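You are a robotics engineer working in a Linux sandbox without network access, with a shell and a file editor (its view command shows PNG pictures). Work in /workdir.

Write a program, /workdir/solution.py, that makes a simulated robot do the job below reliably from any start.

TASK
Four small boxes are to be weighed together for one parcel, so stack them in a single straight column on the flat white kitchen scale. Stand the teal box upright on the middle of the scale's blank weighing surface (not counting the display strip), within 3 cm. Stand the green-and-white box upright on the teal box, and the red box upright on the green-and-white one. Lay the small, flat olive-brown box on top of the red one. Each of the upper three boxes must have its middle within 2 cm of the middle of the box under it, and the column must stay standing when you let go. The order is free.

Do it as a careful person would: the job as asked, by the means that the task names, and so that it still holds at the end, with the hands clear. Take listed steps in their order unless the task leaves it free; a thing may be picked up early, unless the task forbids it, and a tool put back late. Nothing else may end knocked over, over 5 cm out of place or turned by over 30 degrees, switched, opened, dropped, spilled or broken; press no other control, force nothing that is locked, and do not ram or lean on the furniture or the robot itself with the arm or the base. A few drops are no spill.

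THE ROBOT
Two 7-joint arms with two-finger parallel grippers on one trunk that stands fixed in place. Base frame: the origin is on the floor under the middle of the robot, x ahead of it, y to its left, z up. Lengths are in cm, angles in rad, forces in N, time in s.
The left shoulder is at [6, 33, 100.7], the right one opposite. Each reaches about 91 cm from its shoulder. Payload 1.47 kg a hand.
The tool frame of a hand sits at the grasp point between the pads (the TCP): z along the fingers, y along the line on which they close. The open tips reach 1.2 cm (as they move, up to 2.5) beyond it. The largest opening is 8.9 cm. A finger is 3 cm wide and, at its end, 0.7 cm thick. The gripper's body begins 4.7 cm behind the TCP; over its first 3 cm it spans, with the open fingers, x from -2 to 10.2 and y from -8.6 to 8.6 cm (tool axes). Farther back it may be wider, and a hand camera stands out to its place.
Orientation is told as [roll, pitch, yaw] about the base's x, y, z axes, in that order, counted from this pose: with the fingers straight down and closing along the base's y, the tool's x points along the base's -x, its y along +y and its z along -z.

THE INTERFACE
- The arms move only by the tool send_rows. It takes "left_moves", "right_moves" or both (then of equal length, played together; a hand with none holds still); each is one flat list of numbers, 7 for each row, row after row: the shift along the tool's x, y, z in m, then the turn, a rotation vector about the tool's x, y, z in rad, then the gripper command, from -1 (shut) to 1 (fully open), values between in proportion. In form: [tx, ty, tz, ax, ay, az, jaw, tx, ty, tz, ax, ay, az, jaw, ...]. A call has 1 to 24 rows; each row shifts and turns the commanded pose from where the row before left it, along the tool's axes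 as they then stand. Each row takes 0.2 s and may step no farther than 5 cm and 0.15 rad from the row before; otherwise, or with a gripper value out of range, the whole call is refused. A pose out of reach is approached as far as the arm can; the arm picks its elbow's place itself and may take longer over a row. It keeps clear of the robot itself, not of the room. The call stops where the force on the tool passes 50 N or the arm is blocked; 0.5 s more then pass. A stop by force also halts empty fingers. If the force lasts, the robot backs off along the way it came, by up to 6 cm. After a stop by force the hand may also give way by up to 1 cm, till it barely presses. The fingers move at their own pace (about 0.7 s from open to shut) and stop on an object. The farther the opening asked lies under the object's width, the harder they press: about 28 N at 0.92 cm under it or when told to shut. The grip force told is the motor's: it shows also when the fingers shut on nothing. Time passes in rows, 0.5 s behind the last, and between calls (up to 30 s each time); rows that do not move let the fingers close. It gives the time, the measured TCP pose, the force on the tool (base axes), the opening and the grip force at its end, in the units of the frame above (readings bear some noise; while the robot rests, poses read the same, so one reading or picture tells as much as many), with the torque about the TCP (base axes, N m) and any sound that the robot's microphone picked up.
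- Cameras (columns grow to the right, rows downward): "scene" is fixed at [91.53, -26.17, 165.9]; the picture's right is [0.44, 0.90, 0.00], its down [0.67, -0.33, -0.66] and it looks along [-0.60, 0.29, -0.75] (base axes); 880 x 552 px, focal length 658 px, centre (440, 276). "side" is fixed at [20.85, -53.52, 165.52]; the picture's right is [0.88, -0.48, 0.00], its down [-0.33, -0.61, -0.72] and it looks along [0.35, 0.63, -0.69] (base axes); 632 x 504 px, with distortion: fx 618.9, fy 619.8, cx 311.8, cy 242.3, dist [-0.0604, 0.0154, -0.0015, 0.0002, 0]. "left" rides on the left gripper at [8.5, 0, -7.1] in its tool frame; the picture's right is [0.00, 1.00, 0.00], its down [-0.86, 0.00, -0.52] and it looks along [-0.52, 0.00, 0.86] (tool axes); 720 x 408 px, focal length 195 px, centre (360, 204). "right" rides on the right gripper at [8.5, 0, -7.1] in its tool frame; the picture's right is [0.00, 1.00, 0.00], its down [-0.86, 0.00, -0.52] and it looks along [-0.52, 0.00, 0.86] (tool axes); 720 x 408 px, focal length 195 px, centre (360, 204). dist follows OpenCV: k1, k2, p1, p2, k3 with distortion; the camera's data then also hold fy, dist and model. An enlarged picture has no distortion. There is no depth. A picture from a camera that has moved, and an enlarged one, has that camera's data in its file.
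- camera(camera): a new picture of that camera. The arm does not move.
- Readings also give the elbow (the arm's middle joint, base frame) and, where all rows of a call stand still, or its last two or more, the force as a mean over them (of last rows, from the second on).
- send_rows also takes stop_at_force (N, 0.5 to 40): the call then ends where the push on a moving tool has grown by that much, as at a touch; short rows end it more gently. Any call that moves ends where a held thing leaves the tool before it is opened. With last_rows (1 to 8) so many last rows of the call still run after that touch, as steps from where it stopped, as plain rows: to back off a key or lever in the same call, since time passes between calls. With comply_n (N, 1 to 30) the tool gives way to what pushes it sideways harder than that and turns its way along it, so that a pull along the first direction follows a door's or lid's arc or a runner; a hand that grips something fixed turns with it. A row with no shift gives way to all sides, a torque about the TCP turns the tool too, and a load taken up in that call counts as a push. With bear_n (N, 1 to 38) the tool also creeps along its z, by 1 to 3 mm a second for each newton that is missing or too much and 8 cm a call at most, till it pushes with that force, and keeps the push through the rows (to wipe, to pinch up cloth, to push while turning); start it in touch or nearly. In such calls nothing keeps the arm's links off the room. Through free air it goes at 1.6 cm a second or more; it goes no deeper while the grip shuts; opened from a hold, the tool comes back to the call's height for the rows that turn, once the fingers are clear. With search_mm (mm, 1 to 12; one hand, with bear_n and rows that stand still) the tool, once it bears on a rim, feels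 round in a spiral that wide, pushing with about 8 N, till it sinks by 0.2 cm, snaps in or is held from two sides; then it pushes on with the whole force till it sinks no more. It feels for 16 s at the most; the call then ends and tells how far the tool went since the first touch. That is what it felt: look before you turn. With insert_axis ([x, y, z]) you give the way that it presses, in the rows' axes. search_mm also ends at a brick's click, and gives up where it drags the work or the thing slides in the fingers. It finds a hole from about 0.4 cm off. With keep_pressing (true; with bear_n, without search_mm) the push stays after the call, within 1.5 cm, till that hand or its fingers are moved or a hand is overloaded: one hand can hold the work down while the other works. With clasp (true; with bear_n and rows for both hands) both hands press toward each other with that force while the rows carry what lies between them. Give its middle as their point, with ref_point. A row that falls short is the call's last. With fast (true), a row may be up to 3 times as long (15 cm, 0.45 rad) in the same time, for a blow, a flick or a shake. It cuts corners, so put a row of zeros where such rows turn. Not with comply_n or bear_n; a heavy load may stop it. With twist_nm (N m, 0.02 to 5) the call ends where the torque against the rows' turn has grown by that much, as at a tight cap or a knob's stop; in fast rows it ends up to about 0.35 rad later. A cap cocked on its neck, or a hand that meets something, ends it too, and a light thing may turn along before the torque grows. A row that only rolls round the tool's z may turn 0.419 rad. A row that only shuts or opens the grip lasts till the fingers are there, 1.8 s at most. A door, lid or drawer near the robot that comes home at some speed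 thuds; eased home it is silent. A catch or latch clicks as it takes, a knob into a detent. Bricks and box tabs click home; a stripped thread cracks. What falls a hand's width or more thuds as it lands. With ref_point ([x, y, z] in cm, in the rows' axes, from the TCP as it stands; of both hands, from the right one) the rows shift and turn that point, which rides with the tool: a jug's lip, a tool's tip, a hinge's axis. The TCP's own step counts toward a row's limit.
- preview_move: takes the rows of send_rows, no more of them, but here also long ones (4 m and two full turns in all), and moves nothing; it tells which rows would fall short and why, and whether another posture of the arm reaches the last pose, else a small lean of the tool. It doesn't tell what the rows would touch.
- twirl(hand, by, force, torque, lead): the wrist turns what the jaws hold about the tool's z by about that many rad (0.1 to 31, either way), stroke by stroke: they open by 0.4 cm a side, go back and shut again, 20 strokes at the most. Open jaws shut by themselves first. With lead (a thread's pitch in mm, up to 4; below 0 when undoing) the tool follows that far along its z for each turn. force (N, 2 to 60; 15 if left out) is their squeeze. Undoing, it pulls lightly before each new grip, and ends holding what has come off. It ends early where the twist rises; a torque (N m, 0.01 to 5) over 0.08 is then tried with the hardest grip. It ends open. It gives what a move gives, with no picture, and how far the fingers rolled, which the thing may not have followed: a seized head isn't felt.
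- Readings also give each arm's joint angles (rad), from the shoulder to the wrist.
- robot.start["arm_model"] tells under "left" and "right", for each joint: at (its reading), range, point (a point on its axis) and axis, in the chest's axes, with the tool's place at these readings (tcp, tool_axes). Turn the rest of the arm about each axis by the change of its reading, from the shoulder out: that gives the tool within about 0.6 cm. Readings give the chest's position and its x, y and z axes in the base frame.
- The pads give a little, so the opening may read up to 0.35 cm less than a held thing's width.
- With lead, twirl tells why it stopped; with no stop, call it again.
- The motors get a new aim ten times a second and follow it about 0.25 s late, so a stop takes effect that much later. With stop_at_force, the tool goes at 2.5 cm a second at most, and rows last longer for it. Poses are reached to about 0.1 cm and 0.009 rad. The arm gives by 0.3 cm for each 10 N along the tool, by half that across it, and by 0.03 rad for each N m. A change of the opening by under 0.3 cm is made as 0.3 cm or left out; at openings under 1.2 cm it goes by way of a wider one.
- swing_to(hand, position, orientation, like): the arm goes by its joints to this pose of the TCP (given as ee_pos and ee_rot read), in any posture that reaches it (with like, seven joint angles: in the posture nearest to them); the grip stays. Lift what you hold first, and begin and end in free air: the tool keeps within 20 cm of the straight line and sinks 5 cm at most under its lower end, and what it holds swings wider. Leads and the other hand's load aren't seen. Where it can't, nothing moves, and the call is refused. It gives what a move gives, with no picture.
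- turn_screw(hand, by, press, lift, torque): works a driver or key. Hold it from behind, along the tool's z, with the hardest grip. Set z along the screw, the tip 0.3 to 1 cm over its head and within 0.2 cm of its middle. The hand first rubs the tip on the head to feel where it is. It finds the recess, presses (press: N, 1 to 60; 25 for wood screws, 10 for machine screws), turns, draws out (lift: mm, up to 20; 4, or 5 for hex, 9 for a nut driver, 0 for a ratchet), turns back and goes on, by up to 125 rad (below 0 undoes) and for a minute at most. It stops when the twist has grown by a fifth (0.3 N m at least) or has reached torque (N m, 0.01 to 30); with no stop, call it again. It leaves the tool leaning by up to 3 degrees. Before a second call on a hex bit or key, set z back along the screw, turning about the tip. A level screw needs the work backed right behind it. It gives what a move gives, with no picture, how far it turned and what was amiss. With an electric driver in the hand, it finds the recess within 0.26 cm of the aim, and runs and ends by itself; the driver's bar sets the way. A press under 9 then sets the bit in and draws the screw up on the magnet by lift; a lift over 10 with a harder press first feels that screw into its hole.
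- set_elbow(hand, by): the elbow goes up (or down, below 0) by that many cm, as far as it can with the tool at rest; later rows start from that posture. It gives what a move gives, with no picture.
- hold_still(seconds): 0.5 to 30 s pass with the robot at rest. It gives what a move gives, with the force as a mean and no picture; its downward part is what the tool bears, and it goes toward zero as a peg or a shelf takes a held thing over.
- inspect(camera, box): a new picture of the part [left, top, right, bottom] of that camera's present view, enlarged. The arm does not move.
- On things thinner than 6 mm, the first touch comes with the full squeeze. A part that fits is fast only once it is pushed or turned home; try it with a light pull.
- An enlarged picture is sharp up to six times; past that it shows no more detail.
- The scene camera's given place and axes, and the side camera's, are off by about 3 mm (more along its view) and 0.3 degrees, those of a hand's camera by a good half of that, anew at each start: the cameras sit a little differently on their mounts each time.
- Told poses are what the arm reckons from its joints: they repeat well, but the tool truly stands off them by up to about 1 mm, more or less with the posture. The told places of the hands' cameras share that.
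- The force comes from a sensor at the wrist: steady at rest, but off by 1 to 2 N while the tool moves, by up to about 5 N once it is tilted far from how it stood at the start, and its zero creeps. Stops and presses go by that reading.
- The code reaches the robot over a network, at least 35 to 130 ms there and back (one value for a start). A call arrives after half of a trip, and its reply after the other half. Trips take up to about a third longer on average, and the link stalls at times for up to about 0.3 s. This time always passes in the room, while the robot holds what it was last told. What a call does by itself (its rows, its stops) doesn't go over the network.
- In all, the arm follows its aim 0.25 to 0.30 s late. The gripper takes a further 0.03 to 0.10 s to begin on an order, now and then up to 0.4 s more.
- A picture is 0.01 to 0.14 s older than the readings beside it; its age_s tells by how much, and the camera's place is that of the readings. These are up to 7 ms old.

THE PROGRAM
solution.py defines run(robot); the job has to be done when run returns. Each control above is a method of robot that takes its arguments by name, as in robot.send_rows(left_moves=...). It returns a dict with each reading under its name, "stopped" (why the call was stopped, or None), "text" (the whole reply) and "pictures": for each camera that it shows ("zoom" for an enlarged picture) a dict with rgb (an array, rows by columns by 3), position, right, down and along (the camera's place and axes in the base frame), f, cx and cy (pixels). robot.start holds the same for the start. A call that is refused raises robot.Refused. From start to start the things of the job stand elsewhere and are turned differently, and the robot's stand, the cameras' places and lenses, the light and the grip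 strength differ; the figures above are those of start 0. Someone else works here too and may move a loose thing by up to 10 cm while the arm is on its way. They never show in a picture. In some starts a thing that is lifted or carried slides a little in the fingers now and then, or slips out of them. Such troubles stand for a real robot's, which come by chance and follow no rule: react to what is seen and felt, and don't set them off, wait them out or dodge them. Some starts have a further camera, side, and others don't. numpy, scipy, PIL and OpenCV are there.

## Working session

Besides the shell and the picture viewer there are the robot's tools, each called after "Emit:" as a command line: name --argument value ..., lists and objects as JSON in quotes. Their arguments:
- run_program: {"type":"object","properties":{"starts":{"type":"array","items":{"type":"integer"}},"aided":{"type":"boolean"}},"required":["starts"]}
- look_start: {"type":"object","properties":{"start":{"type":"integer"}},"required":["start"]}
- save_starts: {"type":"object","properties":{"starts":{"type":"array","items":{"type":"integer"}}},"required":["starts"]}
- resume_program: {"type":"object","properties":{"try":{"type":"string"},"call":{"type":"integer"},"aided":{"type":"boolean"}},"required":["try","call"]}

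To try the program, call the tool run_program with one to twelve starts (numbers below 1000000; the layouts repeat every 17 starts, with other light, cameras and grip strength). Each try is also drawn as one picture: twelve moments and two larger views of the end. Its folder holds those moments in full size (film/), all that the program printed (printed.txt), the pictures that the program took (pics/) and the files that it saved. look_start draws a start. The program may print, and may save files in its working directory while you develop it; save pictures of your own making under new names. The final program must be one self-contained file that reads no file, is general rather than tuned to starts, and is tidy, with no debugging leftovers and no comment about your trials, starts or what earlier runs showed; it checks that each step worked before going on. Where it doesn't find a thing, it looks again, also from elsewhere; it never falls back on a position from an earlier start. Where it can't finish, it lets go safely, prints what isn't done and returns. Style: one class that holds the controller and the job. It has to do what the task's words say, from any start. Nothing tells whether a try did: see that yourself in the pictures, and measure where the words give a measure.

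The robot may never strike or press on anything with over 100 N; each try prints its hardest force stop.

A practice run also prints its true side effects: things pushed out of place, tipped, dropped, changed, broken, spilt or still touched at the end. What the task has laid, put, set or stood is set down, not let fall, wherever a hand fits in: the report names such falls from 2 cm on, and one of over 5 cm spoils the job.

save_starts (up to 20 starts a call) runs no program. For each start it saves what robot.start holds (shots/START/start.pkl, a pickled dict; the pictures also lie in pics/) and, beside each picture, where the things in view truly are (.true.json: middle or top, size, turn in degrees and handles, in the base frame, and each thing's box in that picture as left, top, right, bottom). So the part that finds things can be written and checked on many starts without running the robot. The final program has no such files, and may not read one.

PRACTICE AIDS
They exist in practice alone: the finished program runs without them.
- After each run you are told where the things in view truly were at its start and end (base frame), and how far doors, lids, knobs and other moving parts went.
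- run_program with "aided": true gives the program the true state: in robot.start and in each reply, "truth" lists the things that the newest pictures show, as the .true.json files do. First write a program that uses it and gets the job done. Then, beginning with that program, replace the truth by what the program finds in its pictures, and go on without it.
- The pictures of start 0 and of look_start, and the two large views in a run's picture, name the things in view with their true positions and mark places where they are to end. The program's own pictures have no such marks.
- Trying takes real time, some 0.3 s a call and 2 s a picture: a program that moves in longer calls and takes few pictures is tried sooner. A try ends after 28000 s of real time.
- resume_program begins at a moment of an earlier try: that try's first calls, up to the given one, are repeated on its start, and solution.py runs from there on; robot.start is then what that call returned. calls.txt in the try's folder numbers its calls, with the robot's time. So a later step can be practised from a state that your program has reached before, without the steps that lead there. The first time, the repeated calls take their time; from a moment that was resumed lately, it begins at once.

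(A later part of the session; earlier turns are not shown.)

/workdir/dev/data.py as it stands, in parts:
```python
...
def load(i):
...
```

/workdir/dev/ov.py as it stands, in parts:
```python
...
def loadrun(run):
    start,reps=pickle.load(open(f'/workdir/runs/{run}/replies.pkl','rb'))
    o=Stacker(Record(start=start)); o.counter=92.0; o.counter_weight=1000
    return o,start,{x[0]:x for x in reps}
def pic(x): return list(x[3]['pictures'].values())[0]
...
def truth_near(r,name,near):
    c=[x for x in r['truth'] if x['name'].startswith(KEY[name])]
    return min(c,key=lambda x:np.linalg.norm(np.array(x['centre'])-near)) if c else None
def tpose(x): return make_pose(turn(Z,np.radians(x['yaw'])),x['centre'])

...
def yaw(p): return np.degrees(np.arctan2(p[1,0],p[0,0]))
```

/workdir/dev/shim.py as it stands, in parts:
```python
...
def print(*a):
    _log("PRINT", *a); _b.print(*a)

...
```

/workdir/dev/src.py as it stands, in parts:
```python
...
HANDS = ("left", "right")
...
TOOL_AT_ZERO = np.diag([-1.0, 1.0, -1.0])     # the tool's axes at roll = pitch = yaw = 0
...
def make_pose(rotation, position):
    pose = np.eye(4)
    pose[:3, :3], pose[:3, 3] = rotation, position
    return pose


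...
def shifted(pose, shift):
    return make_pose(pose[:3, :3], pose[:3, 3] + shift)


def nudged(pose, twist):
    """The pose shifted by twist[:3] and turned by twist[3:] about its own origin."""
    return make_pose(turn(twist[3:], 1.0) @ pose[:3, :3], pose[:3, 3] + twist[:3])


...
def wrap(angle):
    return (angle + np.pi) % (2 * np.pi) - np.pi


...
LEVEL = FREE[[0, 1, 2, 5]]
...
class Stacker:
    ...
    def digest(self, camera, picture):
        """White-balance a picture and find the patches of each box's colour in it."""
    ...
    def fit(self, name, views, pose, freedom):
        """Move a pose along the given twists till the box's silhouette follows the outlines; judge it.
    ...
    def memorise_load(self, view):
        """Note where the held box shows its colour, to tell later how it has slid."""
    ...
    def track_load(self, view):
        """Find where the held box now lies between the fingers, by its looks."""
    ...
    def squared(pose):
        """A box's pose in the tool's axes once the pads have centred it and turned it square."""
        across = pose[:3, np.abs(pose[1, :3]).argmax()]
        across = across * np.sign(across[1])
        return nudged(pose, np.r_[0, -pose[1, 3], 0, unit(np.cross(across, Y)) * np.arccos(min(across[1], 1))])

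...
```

```bash
cd /workdir; cat > dev/t_take.py <<'EOF'
import sys,time,glob; sys.path.insert(0,'/workdir/dev')
from ov import *
rng=np.random.default_rng(0)
def tcp(rd,h): return make_pose(Rotation.from_euler('xyz',rd[h+'_ee_rot']).as_matrix()@TOOL_AT_ZERO,rd[h+'_ee_pos'])
def err(p,t): return np.r_[p[:3,3]-t['centre'],np.degrees(wrap(2*(np.radians(yaw(p)-t['yaw'])))/2)]
A=[];B=[];C=[];T=[]
for d in sorted(glob.glob('/workdir/runs/00[78]*')):
    run=d.split('/')[-1]; o,start,R=loadrun(run); L=list(R.values())
    hand=[k for k,x in enumerate(L) if x[2]['camera'] in HANDS]
    for j in range(2,len(hand)):
        hov,btw,cl=(L[hand[j-i]] for i in (2,1,0))
        if not(cl[4]['load'] and not btw[4]['load'] and not hov[4]['load']): continue
        name=cl[4]['load']['name']; h=cl[4]['load']['hand']
        t=truth_near(hov[3],name,btw[4]['boxes'][name][:3,3])
        if t is None or t['tilt']>5: continue
        vh=o.digest(h,pic(hov)); vb=o.digest(h,pic(btw)); vf=[o.digest(x[2]['camera'],pic(x)) for x in L[hand[j-2]+1:hand[j-1]]]
        p0=nudged(tpose(t),np.r_[rng.normal(0,.5,2),-0.4,0,0,rng.normal(0,.04)])
        a=o.fit(name,[vh]+vf,p0,LEVEL); b=o.fit(name,[vh,vb],a.pose,LEVEL); c=o.fit(name,[vh,vb]+vf,a.pose,LEVEL)
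        A.append(err(a.pose,t));B.append(err(b.pose,t));C.append(err(c.pose,t))
        print(run,hov[0],f'{name:6}',A[-1],B[-1],b.matches,'<<<' if np.abs(B[-1][:3]).max()>0.4 else '')
        o.readings=cl[4]['readings']; o.load=Record(hand=h,name=name,pose=o.squared(np.linalg.inv(o.tcp(h))@tpose(t)))
        o.memorise_load(o.digest(h,pic(cl))); ref=o.load.pose
        for k in hand[j+1:]:
            x=L[k]
            if not x[4]['load'] or x[2]['camera']!=h: break
            o.readings=x[4]['readings']; t0=time.time(); s=o.track_load(o.digest(h,pic(x))); w=o.tcp(h)@s
            tt=truth_near(x[3],name,w[:3,3])
            if tt is None: continue
            e=w[:3,3]-tt['centre']; slide=np.array(tt['centre'])-(o.tcp(h)@ref)[:3,3]; tilt=np.degrees(np.arccos(min(w[2,2],1)))
            T.append(np.r_[e,tilt-tt['tilt']])
            if np.abs(e).max()>0.3 or abs(tilt-tt['tilt'])>2.5 or np.linalg.norm(slide)>1: print('      track',x[0],e,f"tilt {tilt:.1f}/{tt['tilt']}",'slide',slide,f'cost {o.track_cost:.2f} {time.time()-t0:.1f}s')
        o.load=None
for X_ in (A,B,C,T): X_=np.array(X_); print(len(X_),X_.mean(0),X_.std(0),np.abs(X_).max(0))
EOF
python3 dev/t_take.py
```

```text
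007_start1 7 teal   [-0.25 -0.21 -0.2   0.28] [-0.26 -0.29 -0.05  0.25] [0.9  0.95] 
      track 18 [ 0.01 -0.   -0.21] tilt 3.8/0 slide [-0.02  0.01  0.07] cost 0.13 0.4s
      track 24 [ 0.03 -0.02 -0.28] tilt 3.4/0 slide [-0.06  0.04  0.1 ] cost 0.14 0.2s
007_start1 36 green  [-0.09 -0.03  0.23  0.56] [-0.1  -0.04  0.09  0.1 ] [1. 1.] 
007_start1 62 red    [0.04 0.07 0.16 0.18] [-0.02 -0.03  0.13  0.3 ] [1.   0.98] 
007_start1 89 olive  [-0.08  0.09 -0.21  0.69] [-0.05 -0.02 -0.14  0.25] [1. 1.] 
007_start2 7 teal   [-0.02 -0.01  0.02  0.32] [0.04 0.03 0.15 0.45] [0.98 0.8 ] 
007_start2 36 green  [-0.26 -0.07  0.12 -0.25] [-0.25 -0.1   0.13 -0.07] [1. 1.] 
007_start2 62 red    [-0.09 -0.22  0.11  0.49] [-0.09 -0.3   0.1   0.31] [1.   0.99] 
007_start2 89 olive  [-0.32  0.03 -0.14  0.2 ] [-0.27 -0.   -0.01 -0.06] [1. 1.] 
      track 100 [-0.14  0.03 -0.19] tilt 0.5/3 slide [ 0.13 -0.03 -0.18] cost 0.18 0.2s
007_start3 7 teal   [-0.11 -0.04 -0.26 -0.25] [-0.11  0.04 -0.12  0.03] [0.86 1.  ] 
007_start3 34 green  [-0.09  0.19  0.18  0.34] [-0.11  0.19  0.06  0.29] [1.   0.94] 
      track 45 [-0.25  0.04  1.3 ] tilt 0.5/1 slide [-0.07 -0.04 -3.97] cost 0.17 0.2s
      track 51 [ 0.13 -0.    1.59] tilt 7.8/1 slide [ 0.02  0.   -3.96] cost 0.16 0.2s
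      track 55 [ 0.1  -0.04  1.63] tilt 6.9/1 slide [-0.02  0.04 -4.01] cost 0.16 0.2s
      track 61 [0.04 0.03 1.55] tilt 6.0/1 slide [ 0.01 -0.03 -3.95] cost 0.16 0.2s
      track 65 [ 0.17 -0.    1.64] tilt 7.8/1 slide [-0.03  0.   -3.99] cost 0.17 0.2s
      track 68 [ 0.06 -0.    1.62] tilt 6.0/1 slide [-0.03  0.   -3.99] cost 0.16 0.2s
      track 72 [ 0.01 -0.44  0.61] tilt 9.3/0 slide [-0.   -0.12 -4.37] cost 0.17 0.2s
      track 77 [-0.05 -0.25  0.41] tilt 5.2/0 slide [ 0.06 -0.05 -4.59] cost 0.16 0.2s
      track 81 [-0.   -0.49  0.56] tilt 10.3/0 slide [ 0.01 -0.08 -4.57] cost 0.16 0.2s
      track 86 [ 0.02 -0.3   0.48] tilt 6.1/0 slide [-0.01 -0.07 -4.62] cost 0.15 0.2s
      track 90 [-0.01 -0.46  0.49] tilt 9.4/0 slide [ 0.02 -0.04 -4.54] cost 0.16 0.2s
      track 95 [-0.02 -0.22  0.39] tilt 5.2/0 slide [ 0.03 -0.11 -4.59] cost 0.16 0.2s
007_start3 113 teal   [-0.17  0.06 -0.23  0.33] [-0.14  0.06 -0.11  0.39] [0.91 0.84] 
007_start3 140 green  [-0.09  0.11 -0.07  0.6 ] [-0.08  0.12 -0.08  0.76] [1. 1.] 
007_start3 166 red    [0.01 0.1  0.02 0.16] [ 0.41  0.09 -0.01  0.27] [0.93 0.9 ] <<<
007_start3 193 olive  [-0.17  0.04 -0.37  0.35] [-0.15  0.1  -0.23  0.23] [1. 1.] 
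007_start4 7 teal   [ 0.06 -0.23 -0.22  0.38] [ 0.11 -0.23 -0.19  0.27] [1.   0.99] 
      track 18 [ 0.02 -0.   -0.08] tilt 3.7/4 slide [-0.04  0.03 -1.04] cost 0.10 0.3s
      track 23 [-0.06 -0.01  0.06] tilt 3.7/3 slide [ 0.08 -0.01 -1.08] cost 0.10 0.2s
      track 27 [ 0.03 -0.01 -0.04] tilt 3.3/3 slide [-0.01 -0.01 -1.05] cost 0.09 0.2s
      track 32 [-0.06  0.02  0.01] tilt 3.3/3 slide [ 0.06 -0.02 -1.06] cost 0.10 0.2s
      track 36 [-0.02  0.02 -0.02] tilt 3.3/3 slide [ 0.02 -0.02 -1.07] cost 0.09 0.2s
      track 41 [ 0.02  0.01 -0.01] tilt 2.8/3 slide [-0.02 -0.01 -1.04] cost 0.09 0.2s
      track 45 [ 0.   -0.06 -0.05] tilt 3.3/3 slide [ 0.02  0.04 -1.  ] cost 0.10 0.2s
      track 50 [ 0.02 -0.04  0.01] tilt 2.9/2 slide [ 0.    0.02 -1.03] cost 0.09 0.2s
      track 54 [-0.02  0.01  0.06] tilt 3.3/2 slide [ 0.05 -0.03 -1.04] cost 0.11 0.2s
      track 59 [-0.   -0.05 -0.04] tilt 2.3/2 slide [ 0.03  0.03 -1.01] cost 0.09 0.2s
      track 63 [ 0.05  0.01 -0.05] tilt 1.9/2 slide [-0.05 -0.02 -1.  ] cost 0.09 0.2s
      track 68 [-0.04  0.03  0.  ] tilt 1.4/1 slide [ 0.06 -0.06 -1.05] cost 0.09 0.2s
      track 70 [-0.04  0.04 -0.08] tilt 1.4/1 slide [ 0.04 -0.04 -1.04] cost 0.08 0.2s
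      track 74 [ 0.06 -0.02  0.07] tilt 3.3/3 slide [-0.06  0.01 -1.37] cost 0.13 0.2s
      track 79 [ 0.04 -0.03 -0.  ] tilt 2.8/2 slide [-0.05  0.03 -1.29] cost 0.12 0.2s
      track 83 [-0.04 -0.01 -0.01] tilt 2.3/2 slide [ 0.03 -0.03 -1.32] cost 0.12 0.2s
      track 88 [0.   0.03 0.03] tilt 2.8/2 slide [-0.01 -0.03 -1.25] cost 0.13 0.2s
      track 92 [-0.03 -0.09 -0.04] tilt 1.7/2 slide [ 0.03  0.06 -1.29] cost 0.13 0.2s
      track 97 [-0.04 -0.03 -0.04] tilt 2.2/2 slide [ 0.04 -0.   -1.25] cost 0.12 0.2s
      track 101 [ 0.02 -0.02 -0.04] tilt 1.7/2 slide [-0.02  0.02 -1.25] cost 0.12 0.2s
      track 106 [0.04 0.   0.02] tilt 1.3/1 slide [-0.04 -0.   -1.28] cost 0.12 0.2s
      track 110 [-0.01 -0.06  0.05] tilt 1.4/1 slide [ 0.01  0.06 -1.31] cost 0.12 0.2s
      track 115 [-0.01  0.03 -0.02] tilt 0.8/1 slide [ 0.01 -0.03 -1.27] cost 0.12 0.2s
      track 119 [-0.01 -0.08  0.01] tilt 1.8/1 slide [ 0.01  0.07 -1.27] cost 0.12 0.2s
      track 124 [-0.04 -0.06  0.03] tilt 0.6/0 slide [ 0.04  0.05 -1.26] cost 0.12 0.2s
      track 126 [-0.03 -0.01  0.05] tilt 0.6/0 slide [ 0.03  0.   -1.31] cost 0.11 0.2s
      track 130 [ 0.   -0.05 -0.06] tilt 0.6/0 slide [ 0.01  0.05 -1.23] cost 0.11 0.2s
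      track 135 [-0.03 -0.02 -0.06] tilt 0.5/0 slide [ 0.04  0.01 -1.2 ] cost 0.11 0.2s
      track 139 [-0.01 -0.06 -0.02] tilt 0.7/1 slide [ 0.    0.07 -1.2 ] cost 0.11 0.2s
      track 144 [-0.02 -0.02 -0.07] tilt 0.4/0 slide [ 0.03  0.06 -1.19] cost 0.11 0.2s
      track 148 [ 0.05 -0.04 -0.01] tilt 0.6/0 slide [-0.04  0.07 -1.22] cost 0.12 0.2s
      track 153 [ 0.    0.05 -0.02] tilt 0.6/0 slide [-0.01 -0.05 -1.17] cost 0.11 0.2s
      track 157 [ 0.   -0.05  0.  ] tilt 0.6/0 slide [-0.    0.04 -1.23] cost 0.11 0.2s
      track 162 [ 0.   -0.02 -0.02] tilt 0.6/0 slide [-0.01  0.01 -1.17] cost 0.11 0.2s
      track 166 [-0.05  0.02  0.03] tilt 0.7/0 slide [ 0.05 -0.02 -1.22] cost 0.11 0.2s
      track 171 [-0.05  0.01 -0.03] tilt 0.5/0 slide [ 0.04 -0.04 -1.19] cost 0.11 0.2s
      track 175 [0.02 0.05 0.04] tilt 0.7/0 slide [-0.01 -0.03 -1.27] cost 0.12 0.2s
      track 180 [ 0.   -0.   -0.03] tilt 0.6/0 slide [-0.01 -0.   -1.16] cost 0.11 0.2s
      track 182 [0.   0.02 0.04] tilt 0.7/0 slide [-0.01 -0.02 -1.23] cost 0.11 0.2s
      track 186 [ 0.07  0.01 -0.04] tilt 0.3/0 slide [-0.04 -0.04 -1.19] cost 0.10 0.2s
      track 191 [-0.   -0.03 -0.07] tilt 0.2/0 slide [ 0.03 -0.   -1.16] cost 0.10 0.2s
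      track 195 [ 0.01 -0.04  0.01] tilt 0.8/1 slide [-0.01  0.04 -1.23] cost 0.10 0.2s
      track 200 [ 0.01  0.   -0.01] tilt 0.4/0 slide [-0.01 -0.   -1.21] cost 0.10 0.2s
      track 204 [-0.04 -0.03 -0.03] tilt 0.3/0 slide [ 0.04  0.03 -1.16] cost 0.10 0.3s
      track 209 [ 0.02 -0.08 -0.05] tilt 0.2/0 slide [-0.    0.05 -1.14] cost 0.10 0.2s
      track 213 [0.06 0.01 0.04] tilt 0.4/0 slide [-0.04 -0.04 -1.23] cost 0.11 0.2s
      track 218 [ 0.05 -0.03 -0.03] tilt 0.4/0 slide [-0.05  0.03 -1.16] cost 0.10 0.2s
      track 222 [ 0.03  0.   -0.04] tilt 0.9/1 slide [-0.02 -0.03 -1.18] cost 0.10 0.2s
      track 227 [ 0.03 -0.08 -0.04] tilt 0.2/0 slide [-0.01  0.05 -1.15] cost 0.10 0.2s
      track 231 [ 0.08 -0.07  0.08] tilt 0.5/0 slide [-0.06  0.04 -1.27] cost 0.11 0.2s
      track 236 [-0.02 -0.02 -0.09] tilt 0.1/0 slide [ 0.04 -0.01 -1.14] cost 0.10 0.2s
007_start4 250 teal   [-0.13  0.02 -0.3   0.23] [-0.11  0.16 -0.44  0.26] [0.81 0.83] <<<
007_start4 277 green  [ 0.01  0.07 -0.39 -0.39] [ 0.05  0.16 -0.45 -0.35] [1. 1.] <<<
007_start4 304 red    [ 0.03 -0.1  -0.04  0.39] [ 0.08 -0.06 -0.21 -0.16] [0.99 1.  ] 
007_start4 347 olive  [-0.02 -0.08 -0.33  0.56] [ 0.09 -0.1  -0.41  0.1 ] [1. 1.] <<<
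      track 358 [ 0.1  -0.18  0.15] tilt 3.2/0 slide [-0.    0.07  0.03] cost 0.05 0.2s
007_start5 7 teal   [ 0.04 -0.14 -0.26 -0.17] [ 0.09 -0.08 -0.07 -0.06] [0.99 0.92] 
007_start5 36 green  [-0.01  0.07 -0.16 -0.18] [ 0.01  0.1  -0.1  -0.14] [1.   0.98] 
007_start5 62 red    [-0.04  0.09  0.05  0.29] [-0.12  0.01 -0.02  0.2 ] [1.   0.88] 
007_start5 99 red    [-0.02 -0.11 -0.16  0.21] [ 0.03 -0.14 -0.04  0.04] [1. 1.] 
007_start5 130 olive  [-0.02  0.13 -0.34 -0.19] [ 0.02  0.15 -0.2   0.15] [1. 1.] 
007_start5 354 olive  [-0.2  -0.11 -0.56 -0.15] [-0.16 -0.08 -0.38 -0.26] [0.99 1.  ] 
007_start5 380 olive  [-0.04 -0.11 -0.29  0.1 ] [-0.01 -0.19 -0.12 -0.29] [1. 1.] 
007_start6 7 teal   [-0.17 -0.03  0.14 -0.47] [-0.22 -0.    0.29 -0.55] [0.88 0.6 ] 
007_start6 34 green  [-0.02 -0.04  0.13  0.01] [-0.07 -0.02  0.23  0.07] [1.   0.98] 
007_start6 57 green  [-0.05  0.07  0.23  0.39] [-0.07  0.07  0.26  0.34] [1. 1.] 
007_start6 80 green  [-0.04 -0.1   0.19 -0.11] [-0.07 -0.01  0.26 -0.23] [1. 1.] 
      track 91 [-0.43  0.11 -0.14] tilt 2.2/1 slide [ 0.15 -0.06 -0.53] cost 0.13 0.2s
      track 97 [-0.34  0.05 -0.18] tilt 1.8/0 slide [ 0.14 -0.04 -0.54] cost 0.14 0.2s
007_start6 106 red    [-0.14  0.03  0.29  0.23] [-0.18  0.    0.3   0.28] [1.   0.96] 
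007_start6 133 olive  [-0.12 -0.36 -0.45 -0.26] [-0.09 -0.2  -0.04 -0.2 ] [1. 1.] 
008_start2 16 teal   [ 0.04  0.04 -0.03  0.23] [0.1  0.07 0.11 0.32] [1.   0.79] 
      track 33 [ 0.18 -0.11  0.31] tilt 1.4/0 slide [ 0.   -0.    0.11] cost 0.11 0.3s
008_start2 45 green  [-0.3  -0.07  0.15 -0.33] [-0.27 -0.1   0.18 -0.1 ] [1. 1.] 
008_start2 71 red    [-0.07 -0.23  0.12  0.37] [-0.11 -0.31  0.1   0.27] [1.   0.99] 
      track 82 [-0.1   0.01  0.02] tilt 2.5/0 slide [0.02 0.03 0.01] cost 0.05 0.2s
008_start2 98 olive  [-0.33  0.02 -0.16 -0.03] [-0.26 -0.02 -0.03 -0.14] [1. 1.] 
      track 109 [-0.16 -0.02 -0.08] tilt 0.6/4 slide [ 0.13  0.04 -0.36] cost 0.23 0.3s
      track 115 [-0.09 -0.04 -0.1 ] tilt 0.3/4 slide [ 0.08  0.04 -0.32] cost 0.22 0.2s
008_start3 7 teal   [-0.13  0.05 -0.16 -0.25] [-0.11  0.04 -0.09  0.02] [0.88 1.  ] 
008_start3 34 green  [-0.08  0.19  0.18  0.47] [-0.1   0.2   0.06  0.42] [1.   0.85] 
      track 45 [ 0.22 -0.04  1.09] tilt 11.2/0 slide [ 0.18  0.04 -2.54] cost 0.17 0.2s
      track 50 [-0.32  0.05  0.65] tilt 0.2/0 slide [ 0.11 -0.06 -2.59] cost 0.17 0.2s
      track 54 [-0.4   0.02  0.46] tilt 2.0/0 slide [ 0.13 -0.02 -2.56] cost 0.17 0.2s
      track 59 [-0.33 -0.03  0.45] tilt 1.5/0 slide [ 0.1   0.03 -2.61] cost 0.17 0.2s
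      track 63 [-0.3   0.03  0.78] tilt 0.2/0 slide [ 0.08 -0.04 -2.56] cost 0.17 0.2s
      track 68 [-0.05  0.05  1.34] tilt 7.3/0 slide [ 0.16 -0.06 -2.59] cost 0.17 0.2s
      track 72 [-0.34  0.06  0.51] tilt 0.1/0 slide [ 0.14 -0.07 -2.57] cost 0.17 0.2s
      track 77 [-0.38 -0.05  0.48] tilt 1.7/0 slide [ 0.12  0.04 -2.58] cost 0.17 0.2s
      track 81 [-0.35 -0.05  0.47] tilt 1.4/0 slide [ 0.12  0.04 -2.63] cost 0.17 0.2s
      track 86 [ 0.06 -0.05  1.44] tilt 8.5/0 slide [ 0.09  0.04 -2.54] cost 0.18 0.2s
      track 90 [-0.38  0.05  0.51] tilt 1.7/1 slide [ 0.1  -0.05 -2.53] cost 0.17 0.2s
      track 95 [-0.42 -0.05  1.05] tilt 0.2/0 slide [ 0.17  0.05 -2.57] cost 0.17 0.2s
      track 97 [0.03 0.04 1.38] tilt 7.3/1 slide [ 0.06 -0.03 -2.55] cost 0.18 0.2s
      track 101 [0.05 0.21 1.37] tilt 8.8/1 slide [-0.06  0.08 -2.55] cost 0.18 0.2s
      track 106 [0.01 0.21 1.53] tilt 9.9/1 slide [-0.02  0.11 -2.57] cost 0.17 0.2s
      track 110 [-0.06 -0.33  0.42] tilt 6.8/0 slide [ 0.06  0.02 -2.51] cost 0.17 0.2s
      track 115 [0.01 0.2  1.54] tilt 9.4/0 slide [-0.02  0.08 -2.56] cost 0.17 0.2s
      track 119 [0.01 0.26 1.47] tilt 9.2/1 slide [-0.02  0.08 -2.58] cost 0.17 0.2s
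      track 124 [-0.03  0.35  1.71] tilt 11.7/0 slide [ 0.02  0.11 -2.58] cost 0.17 0.2s
      track 128 [-0.05 -0.32  0.35] tilt 6.8/0 slide [ 0.05  0.07 -2.53] cost 0.15 0.2s
      track 133 [0.02 0.16 1.48] tilt 8.0/0 slide [-0.03  0.06 -2.54] cost 0.17 0.2s
      track 137 [-0.04  0.22  1.45] tilt 9.2/0 slide [ 0.04  0.1  -2.57] cost 0.18 0.2s
      track 142 [0.02 0.23 1.52] tilt 9.4/0 slide [-0.02  0.06 -2.57] cost 0.17 0.2s
      track 146 [-0.05 -0.36  0.38] tilt 6.8/1 slide [ 0.05  0.09 -2.56] cost 0.16 0.2s
      track 151 [-0.03  0.11  1.5 ] tilt 7.5/0 slide [ 0.03  0.1  -2.57] cost 0.17 0.2s
      track 153 [-0.06 -0.19  0.51] tilt 0.4/1 slide [ 0.06  0.1  -2.58] cost 0.17 0.2s
      track 157 [0.03 0.18 1.47] tilt 9.4/0 slide [ 0.1   0.04 -2.5 ] cost 0.17 0.2s
      track 162 [0.09 0.16 1.58] tilt 10.2/0 slide [ 0.07  0.13 -2.57] cost 0.17 0.2s
      track 166 [0.05 0.13 1.54] tilt 9.6/0 slide [ 0.09  0.1  -2.57] cost 0.17 0.2s
      track 171 [-0.15 -0.23  0.81] tilt 1.3/0 slide [ 0.06  0.06 -2.54] cost 0.17 0.2s
      track 175 [-0.18 -0.25  0.79] tilt 0.1/0 slide [ 0.1   0.1  -2.58] cost 0.17 0.2s
      track 180 [0.22 0.36 1.2 ] tilt 11.6/0 slide [ 0.02  0.05 -2.55] cost 0.17 0.2s
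      track 184 [0.08 0.15 1.52] tilt 8.8/1 slide [ 0.02  0.04 -2.62] cost 0.17 0.2s
      track 189 [0.1  0.12 1.49] tilt 9.1/0 slide [ 0.02  0.1  -2.57] cost 0.17 0.2s
      track 193 [0.14 0.26 1.63] tilt 10.5/0 slide [ 0.03  0.05 -2.6 ] cost 0.18 0.2s
      track 198 [0.16 0.34 1.21] tilt 11.1/0 slide [ 0.07  0.08 -2.56] cost 0.17 0.2s
      track 202 [0.09 0.22 1.11] tilt 9.2/0 slide [ 0.08  0.07 -2.51] cost 0.17 0.2s
      track 207 [0.09 0.11 1.53] tilt 9.7/0 slide [ 0.04  0.11 -2.53] cost 0.17 0.2s
      track 209 [0.09 0.25 1.07] tilt 9.5/0 slide [ 0.12  0.11 -2.54] cost 0.18 0.2s
      track 213 [0.04 0.02 1.41] tilt 7.3/1 slide [ 0.1   0.06 -2.54] cost 0.17 0.2s
      track 218 [0.08 0.13 1.17] tilt 8.4/0 slide [ 0.13 -0.01 -2.58] cost 0.18 0.2s
      track 222 [ 0.06 -0.02  1.41] tilt 6.8/1 slide [ 0.05  0.08 -2.56] cost 0.18 0.2s
      track 227 [0.08 0.05 1.51] tilt 9.3/0 slide [ 0.12  0.07 -2.56] cost 0.18 0.2s
      track 231 [0.07 0.   1.47] tilt 7.9/0 slide [ 0.04  0.07 -2.62] cost 0.17 0.2s
      track 236 [0.08 0.07 1.49] tilt 8.7/0 slide [ 0.1   0.03 -2.56] cost 0.18 0.2s
      track 240 [0.07 0.07 1.48] tilt 8.6/0 slide [ 0.07  0.01 -2.54] cost 0.17 0.2s
      track 245 [-0.04 -0.01  1.36] tilt 6.9/0 slide [ 0.14  0.06 -2.53] cost 0.17 0.2s
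      track 249 [0.08 0.02 1.36] tilt 7.8/0 slide [ 0.07  0.06 -2.49] cost 0.17 0.2s
      track 254 [-0.33 -0.11  1.06] tilt 0.6/0 slide [ 0.12 -0.01 -2.53] cost 0.17 0.2s
      track 258 [-0.26 -0.14  1.06] tilt 0.5/0 slide [ 0.11  0.05 -2.49] cost 0.17 0.2s
      track 263 [0.   0.04 1.37] tilt 7.0/0 slide [ 0.09  0.02 -2.54] cost 0.17 0.2s
008_start3 275 green  [0.05 0.21 0.   0.7 ] [-0.07  0.16 -0.07  0.74] [1. 1.] 
008_start3 301 red    [0.04 0.14 0.06 0.25] [0.2  0.11 0.07 0.14] [0.99 0.88] 
008_start3 328 olive  [-0.16  0.06 -0.31  0.45] [-0.14  0.12 -0.18  0.26] [1. 1.] 
008_start4 7 teal   [ 0.04 -0.23 -0.16  0.44] [ 0.1  -0.23 -0.15  0.29] [1.   0.98] 
008_start4 36 green  [-0.02  0.09 -0.45 -0.33] [ 0.04  0.13 -0.46 -0.39] [1. 1.] <<<
      track 53 [-0.02 -0.03  0.34] tilt 1.2/1 slide [ 0.03  0.02 -0.41] cost 0.06 0.2s
008_start4 63 red    [ 0.03 -0.08 -0.05  0.24] [ 0.1  -0.05 -0.22 -0.3 ] [1. 1.] 
      track 87 [-0.29  0.    0.47] tilt 2.8/2 slide [ 0.02 -0.   -0.72] cost 0.05 0.2s
008_start4 107 red    [-0.15 -0.1  -0.1   0.13] [-0.07 -0.12 -0.16  0.15] [1.   0.91] 
008_start4 130 red    [ 0.03 -0.08  0.08 -0.01] [-0.09 -0.11 -0.13 -0.02] [1.   0.94] 
008_start6 7 teal   [-0.21 -0.05  0.13 -0.53] [-0.23 -0.01  0.28 -0.35] [0.86 0.58] 
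008_start6 34 green  [-0.06 -0.04  0.1   0.06] [-0.09 -0.01  0.22  0.07] [1. 1.] 
008_start6 60 red    [-0.16  0.    0.25  0.15] [-0.21 -0.01  0.29  0.05] [1.   0.93] 
008_start6 87 olive  [-0.12 -0.39 -0.39 -0.38] [-0.11 -0.21 -0.01 -0.18] [1. 1.] 
008_start6 110 olive  [-0.17 -0.29 -0.38 -0.28] [-0.16 -0.15  0.07 -0.12] [1. 1.] 
51 [-0.08 -0.03 -0.08  0.12] [0.1  0.14 0.22 0.32] [0.33 0.39 0.56 0.7 ]
51 [-0.06 -0.02 -0.03  0.08] [0.13 0.13 0.2  0.27] [0.41 0.31 0.46 0.76]
51 [-0.07 -0.02 -0.04  0.1 ] [0.11 0.12 0.19 0.29] [0.31 0.27 0.45 0.74]
200 [-0.03  0.01  0.34  2.29] [0.12 0.12 0.6  3.52] [ 0.43  0.49  1.71 11.69]
```

```bash
cd /workdir; cat > dev/t_held.py <<'EOF'
import sys,time,glob; sys.path.insert(0,'/workdir/dev')
from ov import *
T=[]
for d in sorted(glob.glob('/workdir/runs/00[78]*')):
    run=d.split('/')[-1]; o,start,R=loadrun(run); L=list(R.values()); last=None
    for k,x in enumerate(L[:-2]):
        ld=x[4]['load']
        if not ld or x[2]['camera']!=ld['hand'] or L[k+1][2]['camera']!='scene': continue
        name,h=ld['name'],ld['hand']; o.readings=x[4]['readings']; w0=o.tcp(h)@ld['pose']
        tt=truth_near(x[3],name,w0[:3,3])
        if tt is None: continue
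        slide=np.array(tt['centre'])-w0[:3,3]
        if last is not None and last[0]==name and np.linalg.norm(last[1]-slide)<0.4: continue
        last=(name,slide)
        views=[o.digest(y[2]['camera'],pic(y)) for y in L[k:k+3]]
        ty=o.tcp(h)[:3,1]; fr=np.array([np.r_[np.cross(ty,Z),0,0,0],np.r_[Z,0,0,0],np.r_[0,0,0,ty]])
        f=max((o.fit(name,views,shifted(w0,-dz*Z),fr) for dz in (0,1.5,3,4.5)),key=lambda f:f.merit)
        e=f.pose[:3,3]-tt['centre']; tilt=np.degrees(np.arccos(min(f.pose[2,2],1))); T.append(np.r_[e,tilt-tt['tilt']])
        if np.abs(e).max()>0.4 or abs(tilt-tt['tilt'])>2.5 or np.linalg.norm(slide)>1: print(run,x[0],name,e,f"tilt {tilt:.1f}/{tt['tilt']}",'slide',slide,f.matches)
X_=np.array(T); print(len(X_),X_.mean(0),X_.std(0),np.abs(X_).max(0))
EOF
python3 dev/t_held.py
```

```text
007_start1 73 red [ 0.77 -0.37  0.11] tilt 1.6/0 slide [ 0.01 -0.1   0.03] [0.96 0.67 0.72]
007_start2 100 olive [-0.19  0.06 -0.23] tilt 6.1/3 slide [ 0.14 -0.03 -0.23] [0.89 0.81 0.88]
007_start3 18 teal [-0.33  0.02 -0.03] tilt 4.2/0 slide [-0.2  -0.02  0.  ] [0.73 0.19 0.48]
007_start3 45 green [0.48 0.04 1.62] tilt 14.3/1 slide [-0.21 -0.04 -3.97] [0.93 0.36 0.44]
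007_start3 72 green [0.   0.12 0.02] tilt 0.6/0 slide [-0.   -0.26 -4.37] [0.97 0.08 0.98]
007_start4 18 teal [-0.19  0.21 -0.34] tilt 3.5/4 slide [ 0.17 -0.19 -1.09] [0.87 0.53 0.29]
007_start4 74 teal [ 0.07 -0.29 -0.25] tilt 2.3/3 slide [-0.07  0.32 -1.42] [0.98 0.54 0.49]
007_start4 261 teal [-0.32  0.29 -0.18] tilt 5.8/0 slide [ 0.01  0.03 -0.02] [0.64 0.43 0.23]
007_start4 288 green [ 0.15 -0.13 -0.64] tilt 7.9/1 slide [-0.07  0.06 -0.04] [1.   0.42 0.5 ]
007_start4 358 olive [-0.01 -0.06 -0.46] tilt 0.8/0 slide [ 0.11 -0.05 -0.02] [1.   0.67 0.99]
007_start5 73 red [ 0.53 -0.48 -0.19] tilt 1.8/0 slide [ 0.08 -0.14  0.04] [1.   0.58 0.63]
007_start6 18 teal [ 0.03 -0.2   0.44] tilt 14.7/0 slide [-0.03  0.04 -0.19] [0.7  0.07 0.74]
007_start6 91 green [-0.39  0.1   0.51] tilt 5.4/1 slide [ 0.36 -0.1  -0.53] [0.97 0.6  0.58]
007_start6 117 red [0.93 0.01 0.19] tilt 2.1/0 slide [ 0.18 -0.04  0.06] [0.93 0.73 0.76]
007_start6 144 olive [-0.43  0.05  0.03] tilt 5.5/0 slide [ 0.38 -0.05 -0.02] [0.98 0.73 0.89]
008_start2 27 teal [ 0.04 -0.03  0.14] tilt 89.5/0 slide [-0.  0.  0.] [0.87 0.44 0.52]
008_start2 109 olive [-0.21  0.01 -0.07] tilt 6.7/4 slide [ 0.14  0.03 -0.41] [0.76 0.83 0.89]
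008_start3 18 teal [-0.29  0.03  0.  ] tilt 3.9/0 slide [-0.29 -0.02 -0.01] [0.75 0.19 0.47]
008_start3 45 green [ 0.   -0.04 -0.06] tilt 0.3/0 slide [ 0.04  0.04 -2.54] [0.97 0.51 0.47]
008_start4 47 green [ 0.03 -0.02 -0.69] tilt 6.9/1 slide [-0.09  0.08 -0.4 ] [1.   0.4  0.51]
008_start4 81 red [ 0.02 -0.01 -0.51] tilt 1.3/2 slide [ 0.05  0.01 -0.67] [0.98 0.72 0.5 ]
008_start6 18 teal [-0.02 -0.3   0.33] tilt 12.8/0 slide [ 0.02  0.08 -0.63] [0.77 0.07 0.75]
008_start6 45 green [0.12 0.08 0.  ] tilt 8.0/0 slide [ 0.26 -0.14 -0.35] [0.94 0.6  0.56]
008_start6 121 olive [-0.56  0.04 -0.01] tilt 6.9/0 slide [ 0.41 -0.05 -0.03] [0.99 0.71 0.91]
45 [-0.04  0.01 -0.03  4.48] [ 0.27  0.14  0.35 13.35] [ 0.93  0.48  1.62 89.55]
```

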